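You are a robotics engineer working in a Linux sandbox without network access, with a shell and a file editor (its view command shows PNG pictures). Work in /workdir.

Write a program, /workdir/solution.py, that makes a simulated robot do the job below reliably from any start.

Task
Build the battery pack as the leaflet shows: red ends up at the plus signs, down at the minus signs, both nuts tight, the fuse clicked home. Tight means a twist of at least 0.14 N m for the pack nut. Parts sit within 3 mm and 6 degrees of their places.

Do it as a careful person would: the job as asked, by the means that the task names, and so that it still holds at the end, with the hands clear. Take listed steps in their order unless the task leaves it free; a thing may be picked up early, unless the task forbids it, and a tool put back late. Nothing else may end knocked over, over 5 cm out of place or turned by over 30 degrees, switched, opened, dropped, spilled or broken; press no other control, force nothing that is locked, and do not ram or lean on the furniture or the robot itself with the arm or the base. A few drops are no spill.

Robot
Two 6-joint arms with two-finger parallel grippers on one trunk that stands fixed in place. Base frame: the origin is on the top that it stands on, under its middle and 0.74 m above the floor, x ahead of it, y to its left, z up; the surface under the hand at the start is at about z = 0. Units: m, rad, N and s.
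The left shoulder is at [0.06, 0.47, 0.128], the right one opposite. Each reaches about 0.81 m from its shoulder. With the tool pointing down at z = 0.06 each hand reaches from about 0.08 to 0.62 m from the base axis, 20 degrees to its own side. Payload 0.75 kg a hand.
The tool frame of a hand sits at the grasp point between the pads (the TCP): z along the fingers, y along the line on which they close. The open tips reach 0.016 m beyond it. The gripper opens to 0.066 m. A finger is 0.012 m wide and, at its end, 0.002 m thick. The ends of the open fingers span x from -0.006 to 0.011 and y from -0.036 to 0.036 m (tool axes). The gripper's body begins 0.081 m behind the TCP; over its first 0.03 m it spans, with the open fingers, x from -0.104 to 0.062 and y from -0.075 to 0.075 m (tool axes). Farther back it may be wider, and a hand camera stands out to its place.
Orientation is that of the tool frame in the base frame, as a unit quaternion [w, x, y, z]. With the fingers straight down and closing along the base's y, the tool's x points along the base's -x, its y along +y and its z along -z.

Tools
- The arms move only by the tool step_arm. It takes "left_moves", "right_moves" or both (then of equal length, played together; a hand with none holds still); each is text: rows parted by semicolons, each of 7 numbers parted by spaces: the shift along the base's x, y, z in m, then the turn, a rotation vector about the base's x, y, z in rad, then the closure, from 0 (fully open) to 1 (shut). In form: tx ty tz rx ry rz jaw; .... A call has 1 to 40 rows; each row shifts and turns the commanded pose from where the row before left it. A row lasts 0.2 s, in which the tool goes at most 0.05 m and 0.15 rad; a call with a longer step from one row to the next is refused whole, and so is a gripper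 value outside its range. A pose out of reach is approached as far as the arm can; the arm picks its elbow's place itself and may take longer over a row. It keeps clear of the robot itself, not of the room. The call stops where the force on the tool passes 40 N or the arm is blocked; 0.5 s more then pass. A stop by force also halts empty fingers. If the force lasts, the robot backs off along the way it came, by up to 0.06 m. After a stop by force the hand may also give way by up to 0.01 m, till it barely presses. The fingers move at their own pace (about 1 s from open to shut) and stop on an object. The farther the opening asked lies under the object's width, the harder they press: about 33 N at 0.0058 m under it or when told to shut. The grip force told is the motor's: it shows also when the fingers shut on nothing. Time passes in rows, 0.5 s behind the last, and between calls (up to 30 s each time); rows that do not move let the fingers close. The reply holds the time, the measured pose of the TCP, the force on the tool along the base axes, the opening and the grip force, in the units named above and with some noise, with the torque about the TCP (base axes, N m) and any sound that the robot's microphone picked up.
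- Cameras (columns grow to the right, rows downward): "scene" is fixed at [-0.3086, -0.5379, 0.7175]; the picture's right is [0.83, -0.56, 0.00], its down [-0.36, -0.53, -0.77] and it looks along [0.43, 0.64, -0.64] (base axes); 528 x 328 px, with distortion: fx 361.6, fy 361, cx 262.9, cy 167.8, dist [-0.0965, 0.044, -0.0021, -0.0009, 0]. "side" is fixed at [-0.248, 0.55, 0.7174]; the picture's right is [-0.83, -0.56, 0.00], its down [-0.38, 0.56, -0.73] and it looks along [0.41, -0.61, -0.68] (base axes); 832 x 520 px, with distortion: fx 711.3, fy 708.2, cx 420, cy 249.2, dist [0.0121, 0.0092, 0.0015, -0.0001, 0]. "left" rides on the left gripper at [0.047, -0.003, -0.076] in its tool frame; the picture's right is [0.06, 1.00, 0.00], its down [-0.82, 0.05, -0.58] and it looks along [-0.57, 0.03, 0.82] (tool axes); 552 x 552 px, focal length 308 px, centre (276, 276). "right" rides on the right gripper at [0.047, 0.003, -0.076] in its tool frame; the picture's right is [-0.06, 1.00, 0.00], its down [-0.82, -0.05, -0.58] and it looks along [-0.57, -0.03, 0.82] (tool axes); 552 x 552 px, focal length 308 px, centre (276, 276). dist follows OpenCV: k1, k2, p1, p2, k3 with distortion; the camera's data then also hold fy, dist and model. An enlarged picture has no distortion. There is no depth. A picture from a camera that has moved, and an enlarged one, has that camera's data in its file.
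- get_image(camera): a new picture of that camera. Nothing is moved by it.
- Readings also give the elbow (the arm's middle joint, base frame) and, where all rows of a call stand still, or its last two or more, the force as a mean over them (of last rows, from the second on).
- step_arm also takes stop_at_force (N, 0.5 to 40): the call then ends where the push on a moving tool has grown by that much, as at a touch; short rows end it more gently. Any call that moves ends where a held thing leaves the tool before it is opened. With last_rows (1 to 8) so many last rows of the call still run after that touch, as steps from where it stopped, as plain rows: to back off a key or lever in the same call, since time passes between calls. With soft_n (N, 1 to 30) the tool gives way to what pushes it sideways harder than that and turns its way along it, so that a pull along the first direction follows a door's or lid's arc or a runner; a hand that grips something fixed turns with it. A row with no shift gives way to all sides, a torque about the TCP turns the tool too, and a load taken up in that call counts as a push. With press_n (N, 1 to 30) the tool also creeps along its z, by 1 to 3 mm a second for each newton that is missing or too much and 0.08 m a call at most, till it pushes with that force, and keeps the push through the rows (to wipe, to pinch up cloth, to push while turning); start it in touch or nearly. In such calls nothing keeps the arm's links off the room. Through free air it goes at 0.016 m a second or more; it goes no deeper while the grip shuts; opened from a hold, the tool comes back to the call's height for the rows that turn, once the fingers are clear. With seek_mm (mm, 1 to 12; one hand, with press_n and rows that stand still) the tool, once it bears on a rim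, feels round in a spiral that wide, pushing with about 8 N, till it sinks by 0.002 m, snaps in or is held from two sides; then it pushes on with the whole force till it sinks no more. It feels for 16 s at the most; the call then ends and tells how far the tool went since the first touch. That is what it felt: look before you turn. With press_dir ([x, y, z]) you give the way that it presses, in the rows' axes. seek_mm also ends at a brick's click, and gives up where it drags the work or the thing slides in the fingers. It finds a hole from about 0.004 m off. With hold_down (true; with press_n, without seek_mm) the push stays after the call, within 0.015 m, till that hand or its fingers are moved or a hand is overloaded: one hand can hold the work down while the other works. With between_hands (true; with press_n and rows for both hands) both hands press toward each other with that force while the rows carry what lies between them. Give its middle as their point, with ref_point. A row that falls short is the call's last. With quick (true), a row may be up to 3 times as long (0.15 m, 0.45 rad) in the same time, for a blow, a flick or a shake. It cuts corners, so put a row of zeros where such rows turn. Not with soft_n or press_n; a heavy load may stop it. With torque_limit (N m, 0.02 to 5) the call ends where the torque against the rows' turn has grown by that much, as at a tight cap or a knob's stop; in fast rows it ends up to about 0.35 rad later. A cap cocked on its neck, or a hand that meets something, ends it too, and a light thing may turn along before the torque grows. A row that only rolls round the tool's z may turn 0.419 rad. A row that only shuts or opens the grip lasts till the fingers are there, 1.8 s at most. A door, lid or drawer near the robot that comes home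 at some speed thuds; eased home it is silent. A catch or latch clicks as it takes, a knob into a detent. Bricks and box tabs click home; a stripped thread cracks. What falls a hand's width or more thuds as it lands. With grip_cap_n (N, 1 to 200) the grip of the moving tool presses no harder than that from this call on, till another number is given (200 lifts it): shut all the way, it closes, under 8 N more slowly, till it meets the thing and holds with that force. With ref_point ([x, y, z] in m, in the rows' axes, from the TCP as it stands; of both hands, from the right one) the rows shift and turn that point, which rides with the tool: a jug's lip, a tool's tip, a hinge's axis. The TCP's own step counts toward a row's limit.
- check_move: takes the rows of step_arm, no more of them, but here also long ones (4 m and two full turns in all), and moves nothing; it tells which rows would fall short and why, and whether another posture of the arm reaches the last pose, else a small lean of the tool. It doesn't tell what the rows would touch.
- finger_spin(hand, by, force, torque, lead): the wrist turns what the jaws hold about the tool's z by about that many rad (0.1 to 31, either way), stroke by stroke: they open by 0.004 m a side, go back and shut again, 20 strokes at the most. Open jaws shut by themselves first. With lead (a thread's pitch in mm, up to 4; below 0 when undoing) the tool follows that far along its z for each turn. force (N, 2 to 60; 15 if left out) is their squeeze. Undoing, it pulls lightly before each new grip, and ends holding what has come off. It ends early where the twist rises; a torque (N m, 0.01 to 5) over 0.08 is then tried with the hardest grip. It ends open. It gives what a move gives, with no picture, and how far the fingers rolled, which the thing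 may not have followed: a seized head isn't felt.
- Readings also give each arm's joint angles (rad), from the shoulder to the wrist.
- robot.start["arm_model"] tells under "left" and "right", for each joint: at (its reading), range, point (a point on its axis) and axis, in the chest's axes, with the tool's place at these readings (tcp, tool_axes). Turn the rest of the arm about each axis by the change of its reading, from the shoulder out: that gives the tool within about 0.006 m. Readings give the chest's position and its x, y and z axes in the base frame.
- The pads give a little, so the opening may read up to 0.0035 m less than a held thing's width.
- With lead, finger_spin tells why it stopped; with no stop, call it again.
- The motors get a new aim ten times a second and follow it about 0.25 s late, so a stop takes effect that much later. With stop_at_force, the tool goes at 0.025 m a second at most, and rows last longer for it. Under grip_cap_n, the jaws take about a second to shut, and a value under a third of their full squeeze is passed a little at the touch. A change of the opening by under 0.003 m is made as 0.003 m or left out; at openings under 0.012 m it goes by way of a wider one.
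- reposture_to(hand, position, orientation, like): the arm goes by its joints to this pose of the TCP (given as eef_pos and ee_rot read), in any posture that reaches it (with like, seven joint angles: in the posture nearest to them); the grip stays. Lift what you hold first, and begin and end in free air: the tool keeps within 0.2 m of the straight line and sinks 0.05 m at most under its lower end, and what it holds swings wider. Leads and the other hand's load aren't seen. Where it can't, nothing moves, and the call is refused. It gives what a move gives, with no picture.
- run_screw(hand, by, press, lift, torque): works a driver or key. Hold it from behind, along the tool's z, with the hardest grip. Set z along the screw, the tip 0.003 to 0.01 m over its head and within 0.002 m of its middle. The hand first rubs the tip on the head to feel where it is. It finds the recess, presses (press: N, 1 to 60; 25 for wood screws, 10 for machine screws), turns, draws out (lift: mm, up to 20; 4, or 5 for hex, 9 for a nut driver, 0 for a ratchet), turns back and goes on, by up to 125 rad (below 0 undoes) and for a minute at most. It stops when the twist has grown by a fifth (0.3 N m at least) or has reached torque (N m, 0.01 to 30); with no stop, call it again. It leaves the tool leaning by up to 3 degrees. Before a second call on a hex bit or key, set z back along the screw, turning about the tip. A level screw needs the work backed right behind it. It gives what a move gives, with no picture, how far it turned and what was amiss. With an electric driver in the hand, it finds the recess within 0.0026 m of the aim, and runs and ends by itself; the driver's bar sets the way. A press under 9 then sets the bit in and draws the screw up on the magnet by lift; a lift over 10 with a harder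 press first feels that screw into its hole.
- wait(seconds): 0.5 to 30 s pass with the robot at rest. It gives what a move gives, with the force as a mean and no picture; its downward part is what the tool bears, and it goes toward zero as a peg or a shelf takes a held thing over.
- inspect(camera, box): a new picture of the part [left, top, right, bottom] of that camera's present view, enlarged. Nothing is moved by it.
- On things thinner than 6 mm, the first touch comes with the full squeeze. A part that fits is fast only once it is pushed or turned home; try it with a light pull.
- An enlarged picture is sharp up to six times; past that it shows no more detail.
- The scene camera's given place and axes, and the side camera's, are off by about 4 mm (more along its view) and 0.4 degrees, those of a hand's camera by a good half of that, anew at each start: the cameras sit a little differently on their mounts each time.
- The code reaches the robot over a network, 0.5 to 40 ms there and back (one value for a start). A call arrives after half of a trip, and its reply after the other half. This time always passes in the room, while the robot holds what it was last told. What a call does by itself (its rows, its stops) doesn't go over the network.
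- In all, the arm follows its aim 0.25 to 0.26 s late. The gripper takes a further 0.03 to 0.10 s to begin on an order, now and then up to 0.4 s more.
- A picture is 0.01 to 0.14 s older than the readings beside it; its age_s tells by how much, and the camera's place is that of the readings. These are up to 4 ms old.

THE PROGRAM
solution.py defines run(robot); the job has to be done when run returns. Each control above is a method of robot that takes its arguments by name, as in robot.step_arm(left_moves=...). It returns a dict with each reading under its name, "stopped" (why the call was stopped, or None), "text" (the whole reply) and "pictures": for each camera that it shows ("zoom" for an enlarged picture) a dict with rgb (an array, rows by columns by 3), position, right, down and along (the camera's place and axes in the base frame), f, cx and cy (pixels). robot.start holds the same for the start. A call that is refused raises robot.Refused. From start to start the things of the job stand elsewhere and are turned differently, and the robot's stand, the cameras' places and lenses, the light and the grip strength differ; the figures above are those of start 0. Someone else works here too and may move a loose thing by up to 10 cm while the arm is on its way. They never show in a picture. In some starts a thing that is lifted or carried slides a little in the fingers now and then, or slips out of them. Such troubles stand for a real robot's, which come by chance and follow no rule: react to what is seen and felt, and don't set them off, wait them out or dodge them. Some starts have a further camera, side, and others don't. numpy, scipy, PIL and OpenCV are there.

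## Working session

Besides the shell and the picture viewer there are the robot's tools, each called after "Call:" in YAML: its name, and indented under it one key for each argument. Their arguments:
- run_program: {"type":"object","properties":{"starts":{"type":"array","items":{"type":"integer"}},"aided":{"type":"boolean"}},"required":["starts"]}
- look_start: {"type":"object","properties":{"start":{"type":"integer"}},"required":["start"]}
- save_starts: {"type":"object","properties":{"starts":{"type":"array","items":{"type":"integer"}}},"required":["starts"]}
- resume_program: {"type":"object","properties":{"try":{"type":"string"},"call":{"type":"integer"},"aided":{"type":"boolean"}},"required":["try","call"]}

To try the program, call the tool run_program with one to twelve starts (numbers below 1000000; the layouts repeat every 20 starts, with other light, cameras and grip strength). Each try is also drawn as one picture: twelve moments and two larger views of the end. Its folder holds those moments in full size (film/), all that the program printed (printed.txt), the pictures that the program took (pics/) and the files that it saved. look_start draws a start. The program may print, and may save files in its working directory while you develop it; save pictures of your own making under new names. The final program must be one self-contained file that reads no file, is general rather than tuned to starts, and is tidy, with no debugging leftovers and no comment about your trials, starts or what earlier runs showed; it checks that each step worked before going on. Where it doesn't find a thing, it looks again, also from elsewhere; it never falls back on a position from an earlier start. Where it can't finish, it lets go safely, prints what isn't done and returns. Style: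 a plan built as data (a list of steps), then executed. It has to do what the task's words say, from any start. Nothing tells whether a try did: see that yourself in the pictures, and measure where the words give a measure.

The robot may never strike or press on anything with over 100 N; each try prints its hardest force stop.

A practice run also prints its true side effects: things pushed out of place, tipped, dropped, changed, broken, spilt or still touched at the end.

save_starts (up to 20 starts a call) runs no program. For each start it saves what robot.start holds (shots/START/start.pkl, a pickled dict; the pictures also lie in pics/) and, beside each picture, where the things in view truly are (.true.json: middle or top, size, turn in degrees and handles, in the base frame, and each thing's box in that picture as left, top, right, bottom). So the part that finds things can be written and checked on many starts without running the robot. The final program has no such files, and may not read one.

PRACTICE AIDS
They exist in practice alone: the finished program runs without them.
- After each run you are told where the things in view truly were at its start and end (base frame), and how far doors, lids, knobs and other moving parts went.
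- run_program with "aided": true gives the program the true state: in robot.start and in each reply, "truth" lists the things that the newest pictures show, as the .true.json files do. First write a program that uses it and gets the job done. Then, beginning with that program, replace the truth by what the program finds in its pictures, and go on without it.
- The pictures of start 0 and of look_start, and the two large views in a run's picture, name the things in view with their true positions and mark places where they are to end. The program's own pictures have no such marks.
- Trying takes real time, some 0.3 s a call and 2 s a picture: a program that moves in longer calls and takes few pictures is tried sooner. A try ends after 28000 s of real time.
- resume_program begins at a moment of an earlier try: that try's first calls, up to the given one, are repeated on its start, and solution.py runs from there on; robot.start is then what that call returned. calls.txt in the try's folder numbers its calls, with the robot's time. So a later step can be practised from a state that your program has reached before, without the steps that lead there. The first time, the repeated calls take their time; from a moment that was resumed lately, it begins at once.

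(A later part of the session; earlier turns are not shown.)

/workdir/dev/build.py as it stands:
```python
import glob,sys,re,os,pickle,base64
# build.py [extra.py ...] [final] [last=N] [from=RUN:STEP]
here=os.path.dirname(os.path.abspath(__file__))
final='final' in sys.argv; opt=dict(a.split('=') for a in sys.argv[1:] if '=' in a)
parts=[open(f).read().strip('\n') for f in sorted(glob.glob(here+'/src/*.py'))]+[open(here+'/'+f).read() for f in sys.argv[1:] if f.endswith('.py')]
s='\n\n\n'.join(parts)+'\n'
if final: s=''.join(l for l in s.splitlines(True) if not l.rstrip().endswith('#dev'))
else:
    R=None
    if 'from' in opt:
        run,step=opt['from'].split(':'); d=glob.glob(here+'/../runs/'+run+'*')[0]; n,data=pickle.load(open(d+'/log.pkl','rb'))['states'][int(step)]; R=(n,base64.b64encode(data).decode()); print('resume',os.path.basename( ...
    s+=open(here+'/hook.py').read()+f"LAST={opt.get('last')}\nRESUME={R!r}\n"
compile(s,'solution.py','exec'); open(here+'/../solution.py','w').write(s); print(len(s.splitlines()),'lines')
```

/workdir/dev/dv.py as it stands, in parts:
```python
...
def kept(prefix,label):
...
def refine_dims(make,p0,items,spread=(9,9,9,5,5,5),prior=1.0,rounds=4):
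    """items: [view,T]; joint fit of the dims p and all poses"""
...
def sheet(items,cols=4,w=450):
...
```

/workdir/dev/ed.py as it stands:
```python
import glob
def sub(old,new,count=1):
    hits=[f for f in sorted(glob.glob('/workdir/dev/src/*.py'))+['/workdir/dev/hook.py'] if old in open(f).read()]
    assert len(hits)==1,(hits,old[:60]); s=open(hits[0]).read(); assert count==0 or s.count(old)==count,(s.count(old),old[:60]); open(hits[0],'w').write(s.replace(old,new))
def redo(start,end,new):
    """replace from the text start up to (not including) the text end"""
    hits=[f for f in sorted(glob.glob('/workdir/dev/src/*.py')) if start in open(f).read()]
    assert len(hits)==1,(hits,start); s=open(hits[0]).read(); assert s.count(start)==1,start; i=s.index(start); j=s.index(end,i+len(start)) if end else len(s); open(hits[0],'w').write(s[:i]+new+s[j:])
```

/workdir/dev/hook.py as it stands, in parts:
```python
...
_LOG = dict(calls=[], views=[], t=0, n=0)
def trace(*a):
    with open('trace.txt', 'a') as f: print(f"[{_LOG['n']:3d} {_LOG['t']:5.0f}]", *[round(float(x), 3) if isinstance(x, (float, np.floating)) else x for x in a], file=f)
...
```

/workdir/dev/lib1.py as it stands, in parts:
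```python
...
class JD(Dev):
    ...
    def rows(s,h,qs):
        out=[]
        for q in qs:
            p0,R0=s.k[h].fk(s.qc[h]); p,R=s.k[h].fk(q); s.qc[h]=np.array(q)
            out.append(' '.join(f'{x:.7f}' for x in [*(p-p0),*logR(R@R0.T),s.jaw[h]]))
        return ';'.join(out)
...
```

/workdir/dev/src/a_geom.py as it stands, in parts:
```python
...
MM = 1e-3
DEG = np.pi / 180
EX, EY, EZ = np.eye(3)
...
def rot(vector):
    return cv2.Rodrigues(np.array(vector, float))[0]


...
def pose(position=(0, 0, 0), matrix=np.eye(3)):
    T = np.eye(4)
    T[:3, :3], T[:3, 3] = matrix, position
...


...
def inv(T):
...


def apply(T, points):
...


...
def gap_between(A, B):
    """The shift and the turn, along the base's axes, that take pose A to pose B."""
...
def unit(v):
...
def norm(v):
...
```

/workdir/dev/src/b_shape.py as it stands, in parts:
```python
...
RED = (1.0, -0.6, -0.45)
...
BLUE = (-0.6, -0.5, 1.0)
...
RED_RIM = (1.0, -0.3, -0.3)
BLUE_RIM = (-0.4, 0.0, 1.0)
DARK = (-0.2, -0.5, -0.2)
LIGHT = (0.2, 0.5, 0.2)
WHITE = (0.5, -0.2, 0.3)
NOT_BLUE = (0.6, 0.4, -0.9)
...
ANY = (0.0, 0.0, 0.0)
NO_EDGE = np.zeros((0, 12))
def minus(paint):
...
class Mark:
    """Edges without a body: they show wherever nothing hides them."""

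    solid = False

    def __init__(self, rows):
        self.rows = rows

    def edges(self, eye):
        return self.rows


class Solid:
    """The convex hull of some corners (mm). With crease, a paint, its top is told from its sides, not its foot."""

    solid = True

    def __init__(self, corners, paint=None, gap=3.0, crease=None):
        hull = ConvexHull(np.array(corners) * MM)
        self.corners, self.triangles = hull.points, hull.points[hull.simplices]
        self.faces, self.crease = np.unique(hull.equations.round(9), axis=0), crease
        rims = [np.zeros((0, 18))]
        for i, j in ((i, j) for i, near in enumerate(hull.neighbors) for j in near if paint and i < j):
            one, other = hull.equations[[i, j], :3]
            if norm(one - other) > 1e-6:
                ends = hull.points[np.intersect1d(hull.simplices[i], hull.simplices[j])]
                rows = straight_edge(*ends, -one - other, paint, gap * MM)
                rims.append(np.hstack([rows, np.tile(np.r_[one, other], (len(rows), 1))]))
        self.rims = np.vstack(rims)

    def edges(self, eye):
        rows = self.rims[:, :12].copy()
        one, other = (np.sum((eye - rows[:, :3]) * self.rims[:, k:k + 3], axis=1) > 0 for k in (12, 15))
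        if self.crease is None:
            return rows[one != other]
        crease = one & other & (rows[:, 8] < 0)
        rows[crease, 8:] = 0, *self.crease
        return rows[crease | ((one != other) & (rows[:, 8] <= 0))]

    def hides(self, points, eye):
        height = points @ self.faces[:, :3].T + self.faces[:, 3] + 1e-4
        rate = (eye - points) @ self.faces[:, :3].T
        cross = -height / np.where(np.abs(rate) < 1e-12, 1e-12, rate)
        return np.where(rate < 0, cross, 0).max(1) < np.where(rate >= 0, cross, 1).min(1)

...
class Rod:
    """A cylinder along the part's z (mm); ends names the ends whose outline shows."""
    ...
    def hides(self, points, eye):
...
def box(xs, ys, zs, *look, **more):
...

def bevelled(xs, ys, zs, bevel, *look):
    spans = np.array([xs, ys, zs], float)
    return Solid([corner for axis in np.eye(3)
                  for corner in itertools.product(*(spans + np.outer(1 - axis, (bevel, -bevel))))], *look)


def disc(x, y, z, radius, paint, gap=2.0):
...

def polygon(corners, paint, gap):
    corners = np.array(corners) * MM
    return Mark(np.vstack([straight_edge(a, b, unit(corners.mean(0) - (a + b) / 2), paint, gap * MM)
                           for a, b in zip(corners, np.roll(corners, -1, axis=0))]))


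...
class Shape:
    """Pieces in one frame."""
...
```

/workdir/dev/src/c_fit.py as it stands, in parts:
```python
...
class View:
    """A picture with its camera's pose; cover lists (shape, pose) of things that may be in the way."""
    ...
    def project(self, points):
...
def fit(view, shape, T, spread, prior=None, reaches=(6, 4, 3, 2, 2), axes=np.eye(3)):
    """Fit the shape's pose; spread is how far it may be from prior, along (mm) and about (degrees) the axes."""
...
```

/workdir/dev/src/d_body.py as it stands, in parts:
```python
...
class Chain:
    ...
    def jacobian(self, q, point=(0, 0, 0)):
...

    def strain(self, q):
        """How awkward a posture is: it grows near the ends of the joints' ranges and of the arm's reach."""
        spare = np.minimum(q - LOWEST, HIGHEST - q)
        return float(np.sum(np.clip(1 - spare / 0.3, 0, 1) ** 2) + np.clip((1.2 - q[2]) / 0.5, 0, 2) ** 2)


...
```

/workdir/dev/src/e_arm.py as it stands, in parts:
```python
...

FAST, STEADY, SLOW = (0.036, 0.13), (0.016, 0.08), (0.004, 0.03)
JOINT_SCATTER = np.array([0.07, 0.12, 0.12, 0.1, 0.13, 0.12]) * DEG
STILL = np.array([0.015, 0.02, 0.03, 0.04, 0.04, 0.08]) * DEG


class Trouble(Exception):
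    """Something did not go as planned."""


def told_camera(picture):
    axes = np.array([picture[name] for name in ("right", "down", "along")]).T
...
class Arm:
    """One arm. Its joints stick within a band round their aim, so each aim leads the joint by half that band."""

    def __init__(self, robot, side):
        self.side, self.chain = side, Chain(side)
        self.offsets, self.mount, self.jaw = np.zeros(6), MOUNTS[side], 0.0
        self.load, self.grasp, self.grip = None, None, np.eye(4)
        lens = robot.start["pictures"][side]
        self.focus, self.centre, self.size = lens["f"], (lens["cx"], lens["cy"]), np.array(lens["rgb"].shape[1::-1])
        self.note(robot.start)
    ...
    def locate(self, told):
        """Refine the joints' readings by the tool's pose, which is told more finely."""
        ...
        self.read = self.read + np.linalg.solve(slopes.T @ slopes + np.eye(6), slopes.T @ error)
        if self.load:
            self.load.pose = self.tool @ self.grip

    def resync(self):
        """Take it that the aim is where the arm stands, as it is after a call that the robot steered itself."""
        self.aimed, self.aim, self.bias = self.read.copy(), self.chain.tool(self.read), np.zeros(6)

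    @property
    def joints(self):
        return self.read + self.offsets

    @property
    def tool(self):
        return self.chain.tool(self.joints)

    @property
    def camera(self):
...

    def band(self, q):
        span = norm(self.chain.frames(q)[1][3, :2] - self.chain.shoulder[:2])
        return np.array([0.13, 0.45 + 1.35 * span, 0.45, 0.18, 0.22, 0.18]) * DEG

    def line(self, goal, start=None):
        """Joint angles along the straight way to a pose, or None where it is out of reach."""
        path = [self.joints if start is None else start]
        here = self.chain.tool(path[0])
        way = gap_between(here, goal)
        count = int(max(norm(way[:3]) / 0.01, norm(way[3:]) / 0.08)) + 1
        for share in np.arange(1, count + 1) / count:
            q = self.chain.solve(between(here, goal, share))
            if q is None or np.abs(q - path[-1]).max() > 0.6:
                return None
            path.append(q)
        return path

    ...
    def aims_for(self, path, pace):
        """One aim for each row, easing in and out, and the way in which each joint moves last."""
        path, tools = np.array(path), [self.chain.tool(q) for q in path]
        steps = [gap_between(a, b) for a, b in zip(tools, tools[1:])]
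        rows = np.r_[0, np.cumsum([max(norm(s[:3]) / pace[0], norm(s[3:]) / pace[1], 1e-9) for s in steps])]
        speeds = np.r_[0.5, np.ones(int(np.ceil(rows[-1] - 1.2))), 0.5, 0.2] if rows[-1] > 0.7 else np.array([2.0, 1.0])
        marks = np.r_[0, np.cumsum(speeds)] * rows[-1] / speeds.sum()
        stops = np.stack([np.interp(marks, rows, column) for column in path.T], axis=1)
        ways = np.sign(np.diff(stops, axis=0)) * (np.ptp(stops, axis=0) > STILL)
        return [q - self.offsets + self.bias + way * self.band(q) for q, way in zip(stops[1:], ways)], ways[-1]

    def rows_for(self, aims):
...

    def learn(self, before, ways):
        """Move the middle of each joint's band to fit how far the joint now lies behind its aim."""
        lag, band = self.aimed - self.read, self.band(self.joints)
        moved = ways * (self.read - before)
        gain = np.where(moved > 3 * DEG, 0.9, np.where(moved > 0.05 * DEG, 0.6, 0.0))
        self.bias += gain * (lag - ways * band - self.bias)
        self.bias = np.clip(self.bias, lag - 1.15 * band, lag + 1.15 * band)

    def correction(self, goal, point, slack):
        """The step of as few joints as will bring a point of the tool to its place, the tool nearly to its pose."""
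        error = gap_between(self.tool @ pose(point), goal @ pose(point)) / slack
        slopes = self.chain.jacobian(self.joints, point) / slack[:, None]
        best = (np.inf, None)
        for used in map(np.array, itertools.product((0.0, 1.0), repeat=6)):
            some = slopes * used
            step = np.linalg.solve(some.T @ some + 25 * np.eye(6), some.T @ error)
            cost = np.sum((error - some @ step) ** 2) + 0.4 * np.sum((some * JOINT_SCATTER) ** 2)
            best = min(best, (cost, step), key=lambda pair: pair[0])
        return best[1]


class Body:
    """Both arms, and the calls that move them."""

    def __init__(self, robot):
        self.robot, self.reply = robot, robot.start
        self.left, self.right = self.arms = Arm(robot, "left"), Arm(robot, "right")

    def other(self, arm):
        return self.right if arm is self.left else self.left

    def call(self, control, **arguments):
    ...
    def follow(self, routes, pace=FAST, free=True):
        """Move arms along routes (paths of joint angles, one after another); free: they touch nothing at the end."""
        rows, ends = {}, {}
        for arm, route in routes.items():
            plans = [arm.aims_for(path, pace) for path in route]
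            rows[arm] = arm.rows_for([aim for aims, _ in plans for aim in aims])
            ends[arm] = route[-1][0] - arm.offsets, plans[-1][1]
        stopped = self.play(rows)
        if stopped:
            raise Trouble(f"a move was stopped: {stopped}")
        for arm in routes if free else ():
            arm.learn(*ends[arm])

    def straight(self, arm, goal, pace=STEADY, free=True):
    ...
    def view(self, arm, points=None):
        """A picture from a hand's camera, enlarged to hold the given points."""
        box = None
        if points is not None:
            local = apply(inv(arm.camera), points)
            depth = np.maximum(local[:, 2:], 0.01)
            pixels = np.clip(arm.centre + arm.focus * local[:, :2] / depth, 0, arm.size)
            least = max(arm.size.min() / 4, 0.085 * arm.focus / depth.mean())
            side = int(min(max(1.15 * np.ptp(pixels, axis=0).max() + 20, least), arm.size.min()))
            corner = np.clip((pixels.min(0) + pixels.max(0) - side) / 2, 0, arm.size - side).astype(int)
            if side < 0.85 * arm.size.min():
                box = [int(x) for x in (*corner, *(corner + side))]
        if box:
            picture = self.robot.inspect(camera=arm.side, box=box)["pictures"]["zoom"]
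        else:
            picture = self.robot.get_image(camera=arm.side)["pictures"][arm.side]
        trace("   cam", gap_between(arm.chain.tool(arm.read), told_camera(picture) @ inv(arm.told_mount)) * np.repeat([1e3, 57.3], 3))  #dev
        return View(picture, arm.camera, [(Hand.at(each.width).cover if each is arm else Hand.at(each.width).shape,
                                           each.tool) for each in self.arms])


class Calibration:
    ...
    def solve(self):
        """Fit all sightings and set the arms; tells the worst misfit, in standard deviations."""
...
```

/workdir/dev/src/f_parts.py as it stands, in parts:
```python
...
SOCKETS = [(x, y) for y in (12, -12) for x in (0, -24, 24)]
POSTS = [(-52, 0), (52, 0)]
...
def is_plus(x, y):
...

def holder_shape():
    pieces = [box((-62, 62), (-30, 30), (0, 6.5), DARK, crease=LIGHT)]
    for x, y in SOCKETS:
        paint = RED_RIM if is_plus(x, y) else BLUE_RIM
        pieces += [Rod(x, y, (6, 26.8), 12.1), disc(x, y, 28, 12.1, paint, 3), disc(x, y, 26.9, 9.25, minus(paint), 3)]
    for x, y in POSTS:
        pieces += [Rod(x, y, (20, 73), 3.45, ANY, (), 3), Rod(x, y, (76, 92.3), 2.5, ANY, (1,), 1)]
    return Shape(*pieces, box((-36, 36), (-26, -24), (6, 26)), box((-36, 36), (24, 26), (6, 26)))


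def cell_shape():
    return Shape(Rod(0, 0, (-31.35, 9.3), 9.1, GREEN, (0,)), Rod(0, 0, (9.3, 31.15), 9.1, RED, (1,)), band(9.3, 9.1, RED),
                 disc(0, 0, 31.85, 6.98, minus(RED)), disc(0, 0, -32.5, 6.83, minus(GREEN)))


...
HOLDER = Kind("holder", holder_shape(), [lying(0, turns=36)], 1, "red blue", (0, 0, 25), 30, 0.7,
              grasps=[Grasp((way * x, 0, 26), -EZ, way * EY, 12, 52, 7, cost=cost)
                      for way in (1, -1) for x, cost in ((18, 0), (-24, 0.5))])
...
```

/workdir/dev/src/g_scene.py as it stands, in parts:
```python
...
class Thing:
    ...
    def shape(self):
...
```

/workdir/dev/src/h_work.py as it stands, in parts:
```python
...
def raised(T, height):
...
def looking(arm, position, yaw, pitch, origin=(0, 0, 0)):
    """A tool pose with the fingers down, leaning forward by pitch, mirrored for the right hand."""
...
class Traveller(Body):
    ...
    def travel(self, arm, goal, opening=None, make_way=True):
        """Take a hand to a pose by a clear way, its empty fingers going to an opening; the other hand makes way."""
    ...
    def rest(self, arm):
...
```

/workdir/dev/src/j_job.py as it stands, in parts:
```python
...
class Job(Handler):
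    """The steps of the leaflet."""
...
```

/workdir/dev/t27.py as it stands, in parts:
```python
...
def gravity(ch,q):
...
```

View /workdir/dev/t.png

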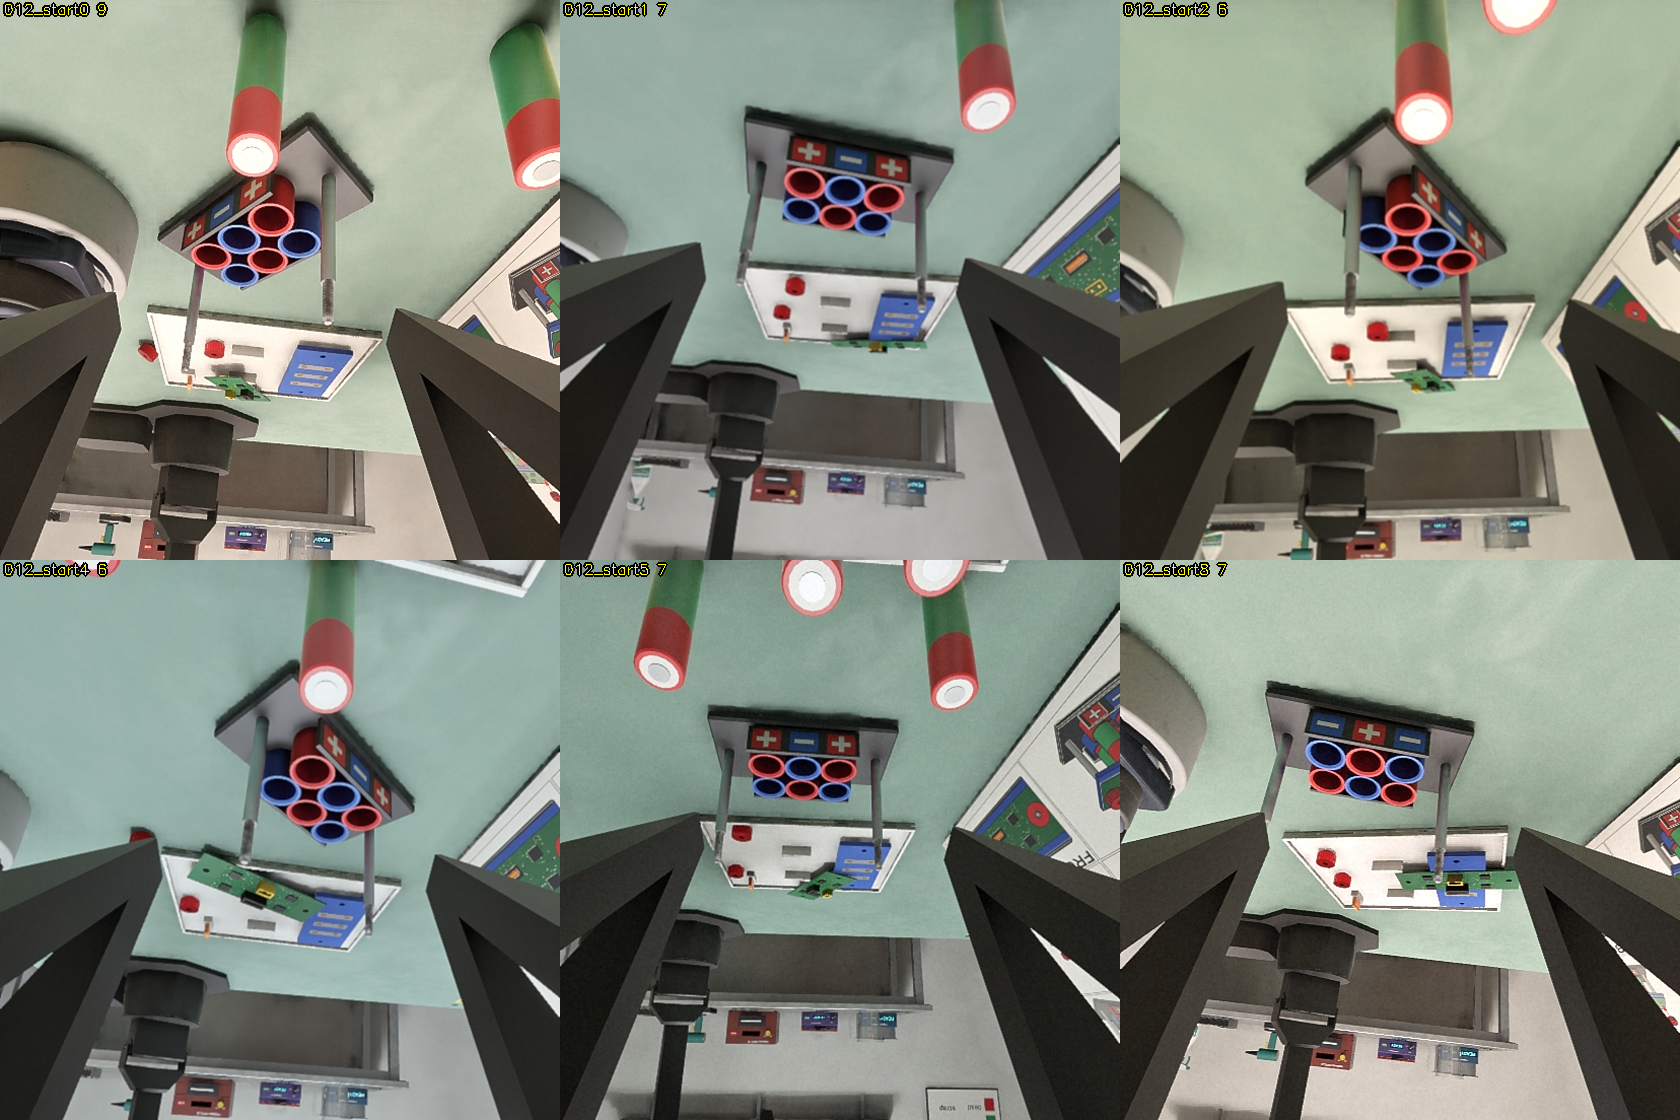

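```bash
cd /workdir/dev; cat > e1.py <<'EOF'
from ed import *
sub('''    """The convex hull of some corners (mm). With crease, a paint, its top is told from its sides, not its foot."""''','''    """The convex hull of some corners (mm). Without foot, the edges that it stands on, in its shadow, are left out."""''')
sub("def __init__(self, corners, paint=None, gap=3.0, crease=None):","def __init__(self, corners, paint=None, gap=3.0, foot=True):")
sub("        self.faces, self.crease = np.unique(hull.equations.round(9), axis=0), crease\n","        self.faces = np.unique(hull.equations.round(9), axis=0)\n")
sub("            if norm(one - other) > 1e-6:","            if norm(one - other) > 1e-6 and (foot or one[2] + other[2] > -1e-6):")
redo("        rows = self.rims[:, :12].copy()","    def hides(self, points, eye):\n        height","""        one, other = (np.sum((eye - self.rims[:, :3]) * self.rims[:, k:k + 3], axis=1) > 0 for k in (12, 15))
        return self.rims[one != other, :12]

""")
sub("def bevelled(xs, ys, zs, bevel, *look):","def bevelled(xs, ys, zs, bevel, *look, **more):")
sub("(bevel, -bevel))))], *look)","(bevel, -bevel))))], *look, **more)")
sub("box((-62, 62), (-30, 30), (0, 6.5), DARK, crease=LIGHT)","bevelled((-62, 62), (-30, 30), (0, 6.5), 1.0, DARK, foot=False)")
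sub("LIGHT = (0.2, 0.5, 0.2)\n","")
EOF
python e1.py; cat > t30.py <<'EOF'
exec(open('dv.py').read())
V=kept('012','calibrate')+kept('011','calibrate')
print(len(V))
def make(a,b,h,bev,ro,ri,zi,rp,rt,zt):
    pieces = [bevelled((-a, a), (-b, b), (0, h), bev, DARK, foot=False)]
    for x, y in SOCKETS:
        paint = RED_RIM if is_plus(x, y) else BLUE_RIM
        pieces += [Rod(x, y, (6, 26.8), 12.1), disc(x, y, 28, ro, paint, 3), disc(x, y, zi, ri, minus(paint), 3)]
    for x, y in POSTS:
        pieces += [Rod(x, y, (20, 73), rp, ANY, (), 3), Rod(x, y, (76, zt), rt, ANY, (1,), 1)]
    return Shape(*pieces, box((-36, 36), (-26, -24), (6, 26)), box((-36, 36), (24, 26), (6, 26)))
rims=Shape(*[p for p in HOLDER.shape.pieces if isinstance(p,Mark) or (isinstance(p,Rod))])
items=[]
for v in V:
    F=fit(v,rims,v.T,(9,9,9,5,5,5)); 
    if F.share>.6: items.append([v,F.pose])
print(len(items))
p,items=refine_dims(make,[62,30,6.5,1.5,12.1,9.25,26.9,3.45,2.5,92.3],items,rounds=5)
S=make(*p)
sheet([(v,[(S,T)]) for v,T in items[:6]],3,600)
EOF
python t30.py
```

```text
60
60
[62.02 30.    7.72  1.6  12.16  9.19 26.82  3.41  2.48 92.25] sd [0.07 0.08 0.19 0.17 0.01 0.01 0.04 0.02 0.02 0.1 ] share 0.902
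[62.02 30.01  8.    1.62 12.18  9.19 26.81  3.4   2.48 92.23] sd [0.06 0.07 0.14 0.14 0.01 0.01 0.04 0.02 0.02 0.1 ] share 0.94
[62.02 30.01  8.04  1.62 12.18  9.19 26.81  3.39  2.48 92.23] sd [0.06 0.06 0.13 0.13 0.01 0.01 0.04 0.02 0.02 0.1 ] share 0.94
[62.02 30.01  8.05  1.62 12.18  9.19 26.82  3.39  2.48 92.23] sd [0.06 0.06 0.13 0.13 0.01 0.01 0.04 0.02 0.02 0.1 ] share 0.94
[62.02 30.02  8.05  1.61 12.18  9.19 26.81  3.39  2.48 92.23] sd [0.06 0.06 0.13 0.13 0.01 0.01 0.04 0.02 0.02 0.1 ] share 0.94
```

View /workdir/dev/t.png

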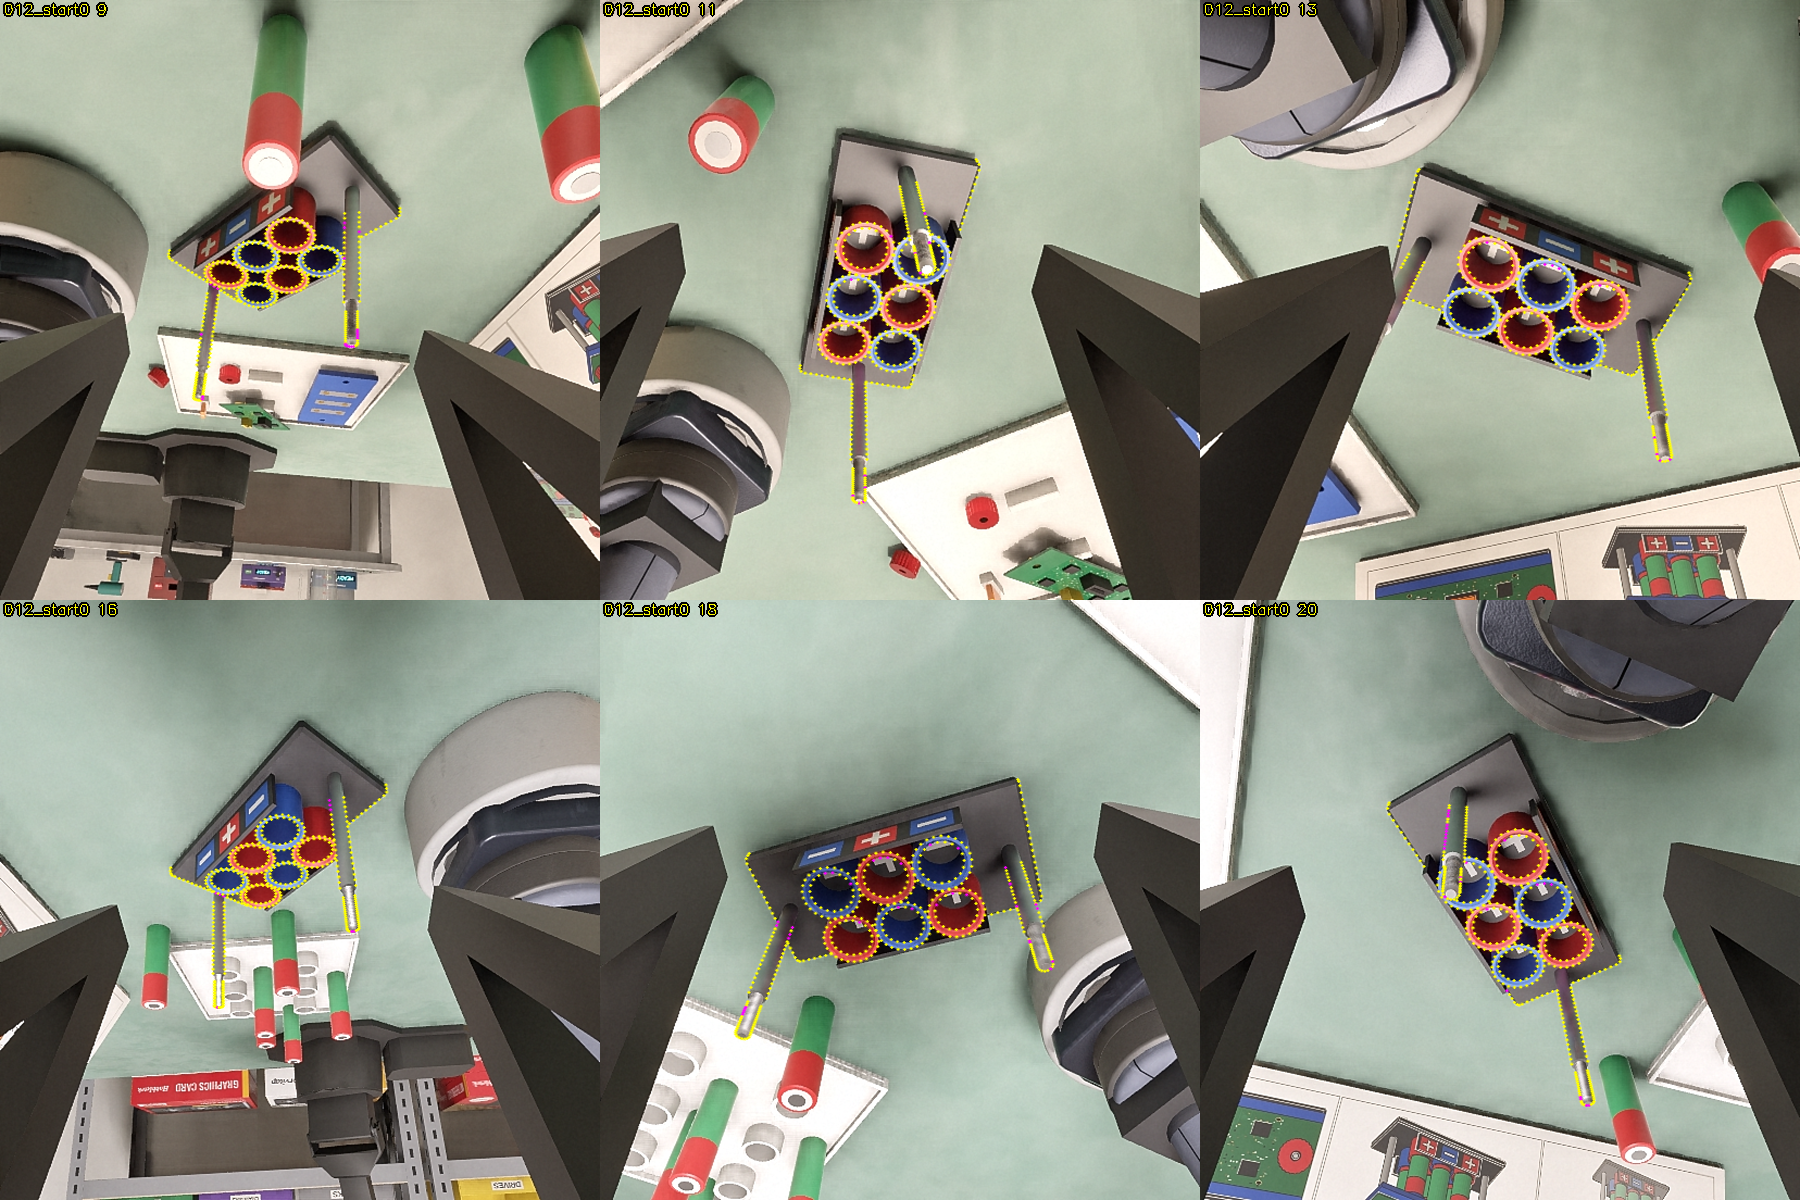

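```bash
cd /workdir/dev; cat > t31.py <<'EOF'
exec(open('dv.py').read())
V=kept('012','calibrate')+kept('011','calibrate')
def make(w,z0,z1,yl,arm=5.,zs=17.):
    pieces = [bevelled((-62, 62), (-30, 30), (0, 8), 1.6, DARK, foot=False)]
    for x, y in SOCKETS:
        paint = RED_RIM if is_plus(x, y) else BLUE_RIM
        pieces += [Rod(x, y, (6, 26.8), 12.1), disc(x, y, 28, 12.18, paint, 3), disc(x, y, 26.8, 9.2, minus(paint), 3)]
        s=np.sign(y)*yl
        pieces += [polygon([(x-w,s,z0),(x+w,s,z0),(x+w,s,z1),(x-w,s,z1)],RED if is_plus(x,y) else BLUE,3)]
    for x, y in POSTS:
        pieces += [Rod(x, y, (20, 73), 3.4, ANY, (), 3), Rod(x, y, (76, 92.2), 2.5, ANY, (1,), 1)]
    return Shape(*pieces, box((-36, 36), (-25.5, -24), (6, 26)), box((-36, 36), (24, 25.5), (6, 26)))
p0=[8,10,24,26.5]
items=[[v,fit(v,make(*p0),v.T,(9,9,9,5,5,5)).pose] for v in V]
p,items=refine_dims(make,p0,items,rounds=6,prior=2)
S=make(*p)
out=[]
for k in (0,2,4,6,18,24):
    v,T=items[k]; c=v.project(apply(T,(0,0,.02))); x,y=(c-90).astype(int); 
    w=View(dict(rgb=v.rgb[max(y,0):y+180,max(x,0):x+180],f=v.f,cx=v.centre[0]+.5-max(x,0),cy=v.centre[1]+.5-max(y,0)),v.camera); out.append((w,[(S,T)]))
sheet(out,3,560)
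EOF
python t31.py
```

```text
[ 9.29  9.92 25.53 26.4 ] sd [0.13 0.14 0.3  0.06] share 0.849
[ 9.26  9.83 25.75 26.33] sd [0.04 0.1  0.07 0.03] share 0.899
[ 9.25  9.82 25.83 26.32] sd [0.04 0.1  0.07 0.03] share 0.9
[ 9.25  9.83 25.86 26.32] sd [0.04 0.1  0.07 0.03] share 0.9
[ 9.25  9.84 25.87 26.33] sd [0.04 0.1  0.07 0.03] share 0.899
[ 9.25  9.84 25.88 26.33] sd [0.04 0.1  0.07 0.03] share 0.899
```

View /workdir/dev/t.png

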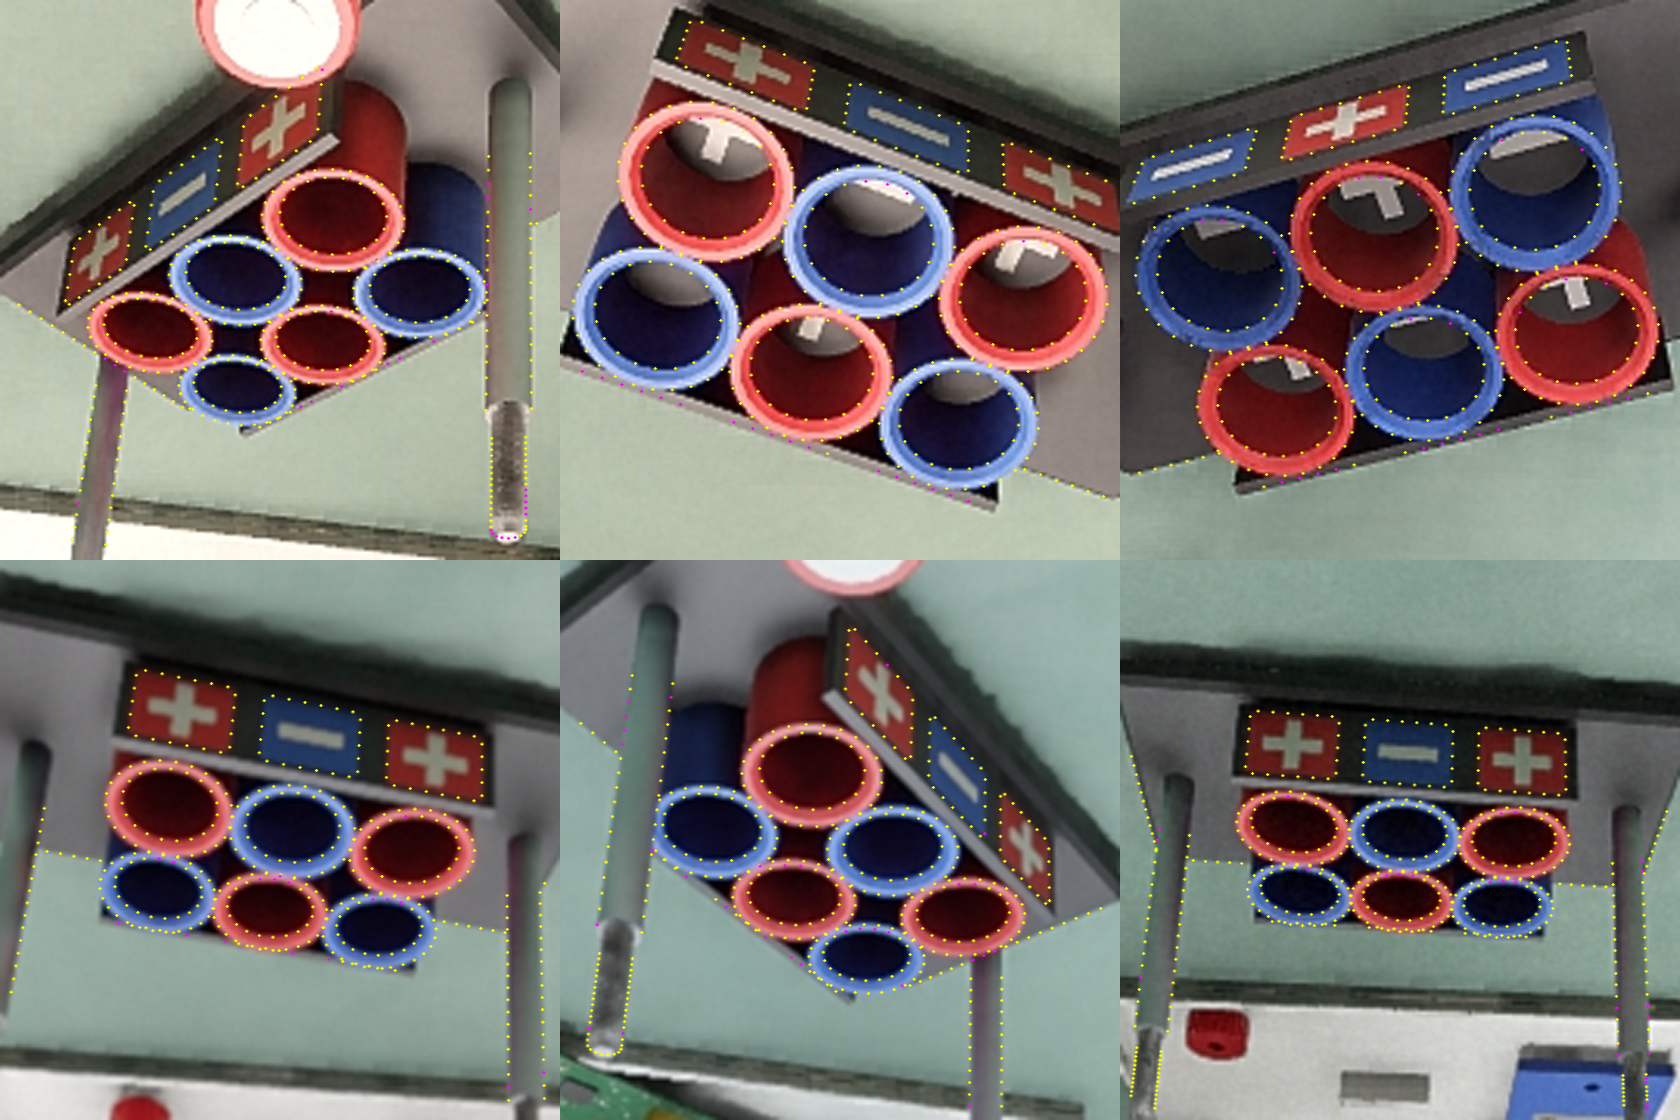

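```bash
cd /workdir/dev; cat > e2.py <<'EOF'
from ed import *
redo("def holder_shape():","def cell_shape():",'''def holder_shape():
    pieces = [bevelled((-62, 62), (-30, 30), (0, 8), 1.6, DARK, foot=False)]
    for x, y in SOCKETS:
        rim, paint, side = *((RED_RIM, RED) if is_plus(x, y) else (BLUE_RIM, BLUE)), np.sign(y)
        label = [(x + dx, 26.33 * side, z) for dx, z in ((-9.25, 9.85), (9.25, 9.85), (9.25, 25.9), (-9.25, 25.9))]
        pieces += [Rod(x, y, (6, 26.7), 12.1), disc(x, y, 28, 12.18, rim, 3), disc(x, y, 26.8, 9.2, minus(rim), 3),
                   polygon(label, paint, 4, side * EY)]
    for x, y in POSTS:
        pieces += [Rod(x, y, (20, 74), 3.4, ANY, (), 3), Rod(x, y, (76, 92.2), 2.5, ANY, (1,), 1)]
    return Shape(*pieces, box((-36, 36), (-26, -24.5), (6, 27.9)), box((-36, 36), (24.5, 26), (6, 27.9)))


''')
redo('''    """Edges without a body''',"class Solid:",'''    """Edges without a body: they show wherever nothing hides them, and only to an eye that they are facing."""

    solid = False

    def __init__(self, rows, facing=None):
        self.rows, self.facing = rows, facing

    def edges(self, eye):
        return self.rows if self.facing is None or unit(eye - self.rows[0, :3]) @ self.facing > 0.2 else NO_EDGE


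''')
sub("def polygon(corners, paint, gap):","def polygon(corners, paint, gap, facing=None):")
sub("np.roll(corners, -1, axis=0))]))\n","np.roll(corners, -1, axis=0))]), facing)\n")
sub("    def strain(self, q):",open('grav.txt').read().rstrip('\n')+"\n\n    def strain(self, q):")
redo("FAST, STEADY, SLOW =","class Trouble",'''FAST, STEADY, SLOW = (0.036, 0.13), (0.016, 0.08), (0.004, 0.03)
STILL = np.array([0.015, 0.02, 0.03, 0.04, 0.04, 0.08]) * DEG
# A joint trails its aim by its friction, which grows with the weight that it bears, and sags under that weight.
FRICTION = np.array([0.138, 0.587, 0.5, 0.122, 0.233, 0.207]) * DEG
FRICTION_BY_WEIGHT = np.array([0, 0.095, -0.065, -0.052, 0.188, 0]) * DEG
SAG = np.array([0, -0.252, -0.115, -0.822, -0.4, 0]) * DEG
SCATTER = np.array([0.07, 0.12, 0.12, 0.1, 0.13, 0.12]) * DEG


''')
sub('''    """One arm. Its joints stick within a band round their aim, so each aim leads the joint by half that band."""''',
'''    """One arm. Its joints trail their aims, so each aim leads its joint; a Kalman filter keeps track of the aim."""''')
redo("    def resync(self):","    @property\n    def joints",'''    def resync(self):
        """Take it that the aim is about where the arm stands, as it is after a call that the robot steered itself."""
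        self.aimed, self.aim = self.read.copy(), self.chain.tool(self.read)
        self.bias, self.ways = np.zeros(6), np.zeros(6)
        self.doubt = np.diag(np.r_[[2 * MM, 2 * MM, 8 * MM], [1.0 * DEG] * 3, SCATTER] ** 2)

''')
redo("    def band(self, q):","    def line(self",'''    def lead(self, q, ways):
        """How far the aims have to be ahead of joints that move in these ways."""
        weight = self.chain.gravity(q)
        return self.bias + SAG * weight + ways * (FRICTION + FRICTION_BY_WEIGHT * np.abs(weight))

''')
sub("        return [q - self.offsets + self.bias + way * self.band(q) for q, way in zip(stops[1:], ways)], ways[-1]",
    "        return [q - self.offsets + self.lead(q, way) for q, way in zip(stops[1:], ways)], ways[-1]")
redo("    def learn(self, before, ways):","class Body:",'''    def learn(self, before, ways):
        """Correct what is known of the aim, and of each joint's own bias, by where a move in free air has ended."""
        moved, fading = ways * (self.read - before), np.exp(-norm(self.read - before) / 0.4 - 0.05)
        keeps = np.r_[np.ones(6), np.full(6, fading)]
        self.doubt = np.outer(keeps, keeps) * self.doubt + np.diag(np.r_[np.zeros(6), (1 - fading ** 2) * SCATTER ** 2])
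        self.bias, used = fading * self.bias, (ways != 0) & (moved > -0.05 * DEG)
        to_base = np.block([[np.eye(3), np.zeros((3, 3))], [np.zeros((3, 3)), self.aim[:3, :3]]])
        slopes = np.hstack([np.linalg.solve(self.chain.jacobian(self.aimed), to_base), -np.eye(6)])[used]
        noise = np.diag((SCATTER * np.where(moved > 3 * DEG, 1.0, 0.6))[used] ** 2)
        gain = self.doubt @ slopes.T @ np.linalg.inv(slopes @ self.doubt @ slopes.T + noise)
        step = gain @ (self.read + self.lead(self.joints, ways) - self.aimed)[used]
        log_lag(self, before, ways)  #dev
        self.doubt -= gain @ slopes @ self.doubt
        self.aim = pose(self.aim[:3, 3] + step[:3], self.aim[:3, :3] @ rot(step[3:6]))
        self.bias += step[6:]

    def correction(self, goal, point, slack):
        """The step that brings a point of the tool to its place, with few joints moving and fewer turning round."""
        error = gap_between(self.tool @ pose(point), goal @ pose(point)) / slack
        slopes = self.chain.jacobian(self.joints, point) / slack[:, None]
        best = (np.inf, None)
        for used in map(np.array, itertools.product((0.0, 1.0), repeat=6)):
            some = slopes * used
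            step = np.linalg.solve(some.T @ some + 25 * np.eye(6), some.T @ error)
            scatter = SCATTER * np.where(step * self.ways > 0, 0.4, 1.0)
            cost = np.sum((error - some @ step) ** 2) + np.sum((some * scatter) ** 2)
            best = min(best, (cost, step), key=lambda pair: pair[0])
        return best[1]


''')
sub("""            rows[arm] = arm.rows_for([aim for aims, _ in plans for aim in aims])
            ends[arm] = route[-1][0] - arm.offsets, plans[-1][1]""","""            rows[arm] = arm.rows_for([aim for aims, _ in plans for aim in aims]) + [np.zeros(6)] * (2 if pace is FAST else 1)
            ends[arm] = route[-1][0] - arm.offsets, plans[-1][1]
            arm.ways = np.where(plans[-1][1], plans[-1][1], arm.ways)""")
sub("""        trace("   cam", gap_between(arm.chain.tool(arm.read), told_camera(picture) @ inv(arm.told_mount)) * np.repeat([1e3, 57.3], 3))  #dev
""","""        arm.locate(told_camera(picture) @ inv(arm.told_mount))
""")
open('hook.py','a').write('''
def log_lag(arm, before, ways):
    _LOG.setdefault('lags', []).append(dict(n=_LOG['n'], side=arm.side, before=before, ways=ways, read=arm.read.copy(), joints=arm.joints, aimed=arm.aimed.copy(), aim=arm.aim.copy(), bias=arm.bias.copy(), lead=arm.lead(arm.joints, ways)))
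''')
EOF
python e2.py
cat > x_step.py <<'EOF'
def run(robot):
    job = Job(robot); job.scene.floor = 0.1; rng = np.random.default_rng(int(robot.start['left_eef_pos'][0] * 1e4)); D = np.repeat([1e3, 57.3], 3)
    for arm in job.arms:
        for k in range(7):
            goal = looking(arm, (rng.uniform(.15, .27), rng.uniform(-.02, .08), 0.17), rng.uniform(-170, 40), 0)
            if arm.chain.solve(goal) is None or arm.chain.solve(raised(goal, .04)) is None: continue
            lead = np.array([0, 0, 0.05 if k % 2 else 0.015])
            try:
                job.travel(arm, raised(goal, .04) @ pose((0.03, 0.03, 0)))
            except Trouble: continue
            trace('travel', arm.side, gap_between(arm.tool, raised(goal, .04) @ pose((0.03, 0.03, 0))) * D)
            job.straight(arm, raised(goal, .03))
            trace(' across', gap_between(arm.tool, raised(goal, .03)) * D)
            job.straight(arm, raised(goal, .014))
            trace(' down', gap_between(arm.tool, raised(goal, .014)) * D)
            slack = np.array([.4, .4, 1.0, .7, .7, .5]) * np.repeat([MM, DEG], 3)
            for h in (.010, .007, .0045, .002, 0, -.003):
                step = arm.correction(raised(goal, h), lead, slack); was = arm.joints
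                job.follow({arm: [[arm.joints, arm.joints + step]]}, STEADY)
                trace('  step', h, gap_between(arm.tool @ pose(lead), raised(goal, h) @ pose(lead)) * D, step / DEG, (arm.joints - was - step) / DEG)
            if k % 2:
                try: job.travel(arm, looking(arm, (0.15, 0.1, 0.3), -70, 60))
                except Trouble: pass
        job.rest(arm)
EOF
python build.py x_step.py
```

```text
1763 lines
```

Call:
run_program:
  starts: [0,4]

```text
start 0: the program ran to its end; ended at 221 s after 135 calls; force stops 0; side effects: none; picture: runs/013_start0/film.png
truly, at the start (base frame, m): cell holder middle [0.125, 0.017, 0.047], turned -132.0 degrees; pack cell middle [0.144, 0.196, 0.037], turned 167.0 degrees; pack cell middle [0.074, 0.217, 0.037], turned -170.0 degrees; pack cell middle [0.121, 0.298, 0.037], turned -2.0 degrees; pack cell middle [0.146, 0.23, 0.037], turned 6.0 degrees; pack cell middle [0.22, 0.119, 0.033], turned 121.0 degrees; pack cell middle [0.121, 0.111, 0.033], turned -79.0 degrees; contact plate middle [0.201, -0.2, 0.009], turned -92.0 degrees; protection board middle [0.127, -0.27, 0.016], turned 112.0 degrees; blade fuse middle [0.067, -0.246, 0.014], turned -92.0 degrees; pack nut middle [0.097, -0.161, 0.011], turned -79.0 degrees; pack nut middle [0.028, -0.187, 0.009], turned 70.0 degrees; battery pack leaflet middle [0.381, 0.031, 0.133], turned -91.0 degrees; lid tray middle [0.141, -0.198, 0.008], turned -92.0 degrees; cell tray middle [0.14, 0.225, 0.009], turned -90.0 degrees
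truly, at the end (base frame, m): cell holder middle [0.125, 0.017, 0.047], turned -132.0 degrees; pack cell middle [0.144, 0.196, 0.037], turned 167.0 degrees; pack cell middle [0.074, 0.217, 0.037], turned -170.0 degrees; pack cell middle [0.121, 0.298, 0.037], turned -2.0 degrees; pack cell middle [0.146, 0.23, 0.037], turned 6.0 degrees; pack cell middle [0.22, 0.119, 0.033], turned 121.0 degrees; pack cell middle [0.121, 0.111, 0.033], turned -79.0 degrees; contact plate middle [0.201, -0.2, 0.009], turned -92.0 degrees; protection board middle [0.127, -0.27, 0.016], turned 112.0 degrees; blade fuse middle [0.067, -0.246, 0.014], turned -92.0 degrees; pack nut middle [0.097, -0.161, 0.011], turned -79.0 degrees; pack nut middle [0.028, -0.187, 0.009], turned 70.0 degrees; cell tray middle [0.14, 0.225, 0.009], turned -90.0 degrees; lid tray middle [0.141, -0.198, 0.008], turned -92.0 degrees; battery pack leaflet middle [0.381, 0.031, 0.133], turned -91.0 degrees

start 4: the program ran to its end; ended at 207 s after 125 calls; force stops 0; side effects: none; picture: runs/013_start4/film.png
truly, at the start (base frame, m): cell holder middle [0.257, 0.055, 0.047], turned 136.0 degrees; pack cell middle [0.288, 0.347, 0.033], turned -153.0 degrees; pack cell middle [0.239, 0.216, 0.037], turned -123.0 degrees; pack cell middle [0.181, 0.192, 0.037], turned 159.0 degrees; pack cell middle [0.316, 0.288, 0.037], turned -51.0 degrees; pack cell middle [0.303, 0.232, 0.037], turned -77.0 degrees; pack cell middle [0.246, 0.157, 0.033], turned -131.0 degrees; contact plate middle [0.294, -0.154, 0.009], turned -94.0 degrees; protection board middle [0.218, -0.09, 0.018], turned -28.0 degrees; blade fuse middle [0.159, -0.195, 0.014], turned -94.0 degrees; pack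 nut middle [0.124, -0.041, 0.007], turned 53.0 degrees; pack nut middle [0.146, -0.141, 0.011], turned -117.0 degrees; lid tray middle [0.234, -0.15, 0.008], turned -94.0 degrees; battery pack leaflet middle [0.481, 0.142, 0.133], turned -92.0 degrees; cell tray middle [0.246, 0.253, 0.009], turned -95.0 degrees
truly, at the end (base frame, m): cell holder middle [0.257, 0.055, 0.047], turned 136.0 degrees; pack cell middle [0.288, 0.347, 0.033], turned -153.0 degrees; pack cell middle [0.239, 0.216, 0.037], turned -123.0 degrees; pack cell middle [0.181, 0.192, 0.037], turned 159.0 degrees; pack cell middle [0.316, 0.288, 0.037], turned -51.0 degrees; pack cell middle [0.303, 0.232, 0.037], turned -77.0 degrees; pack cell middle [0.246, 0.157, 0.033], turned -131.0 degrees; contact plate middle [0.294, -0.154, 0.009], turned -94.0 degrees; protection board middle [0.218, -0.09, 0.018], turned -28.0 degrees; blade fuse middle [0.159, -0.195, 0.014], turned -94.0 degrees; pack nut middle [0.124, -0.041, 0.007], turned 53.0 degrees; pack nut middle [0.146, -0.141, 0.011], turned -117.0 degrees; cell tray middle [0.246, 0.253, 0.009], turned -95.0 degrees; lid tray middle [0.234, -0.15, 0.008], turned -94.0 degrees; battery pack leaflet middle [0.481, 0.142, 0.133], turned -92.0 degrees
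```

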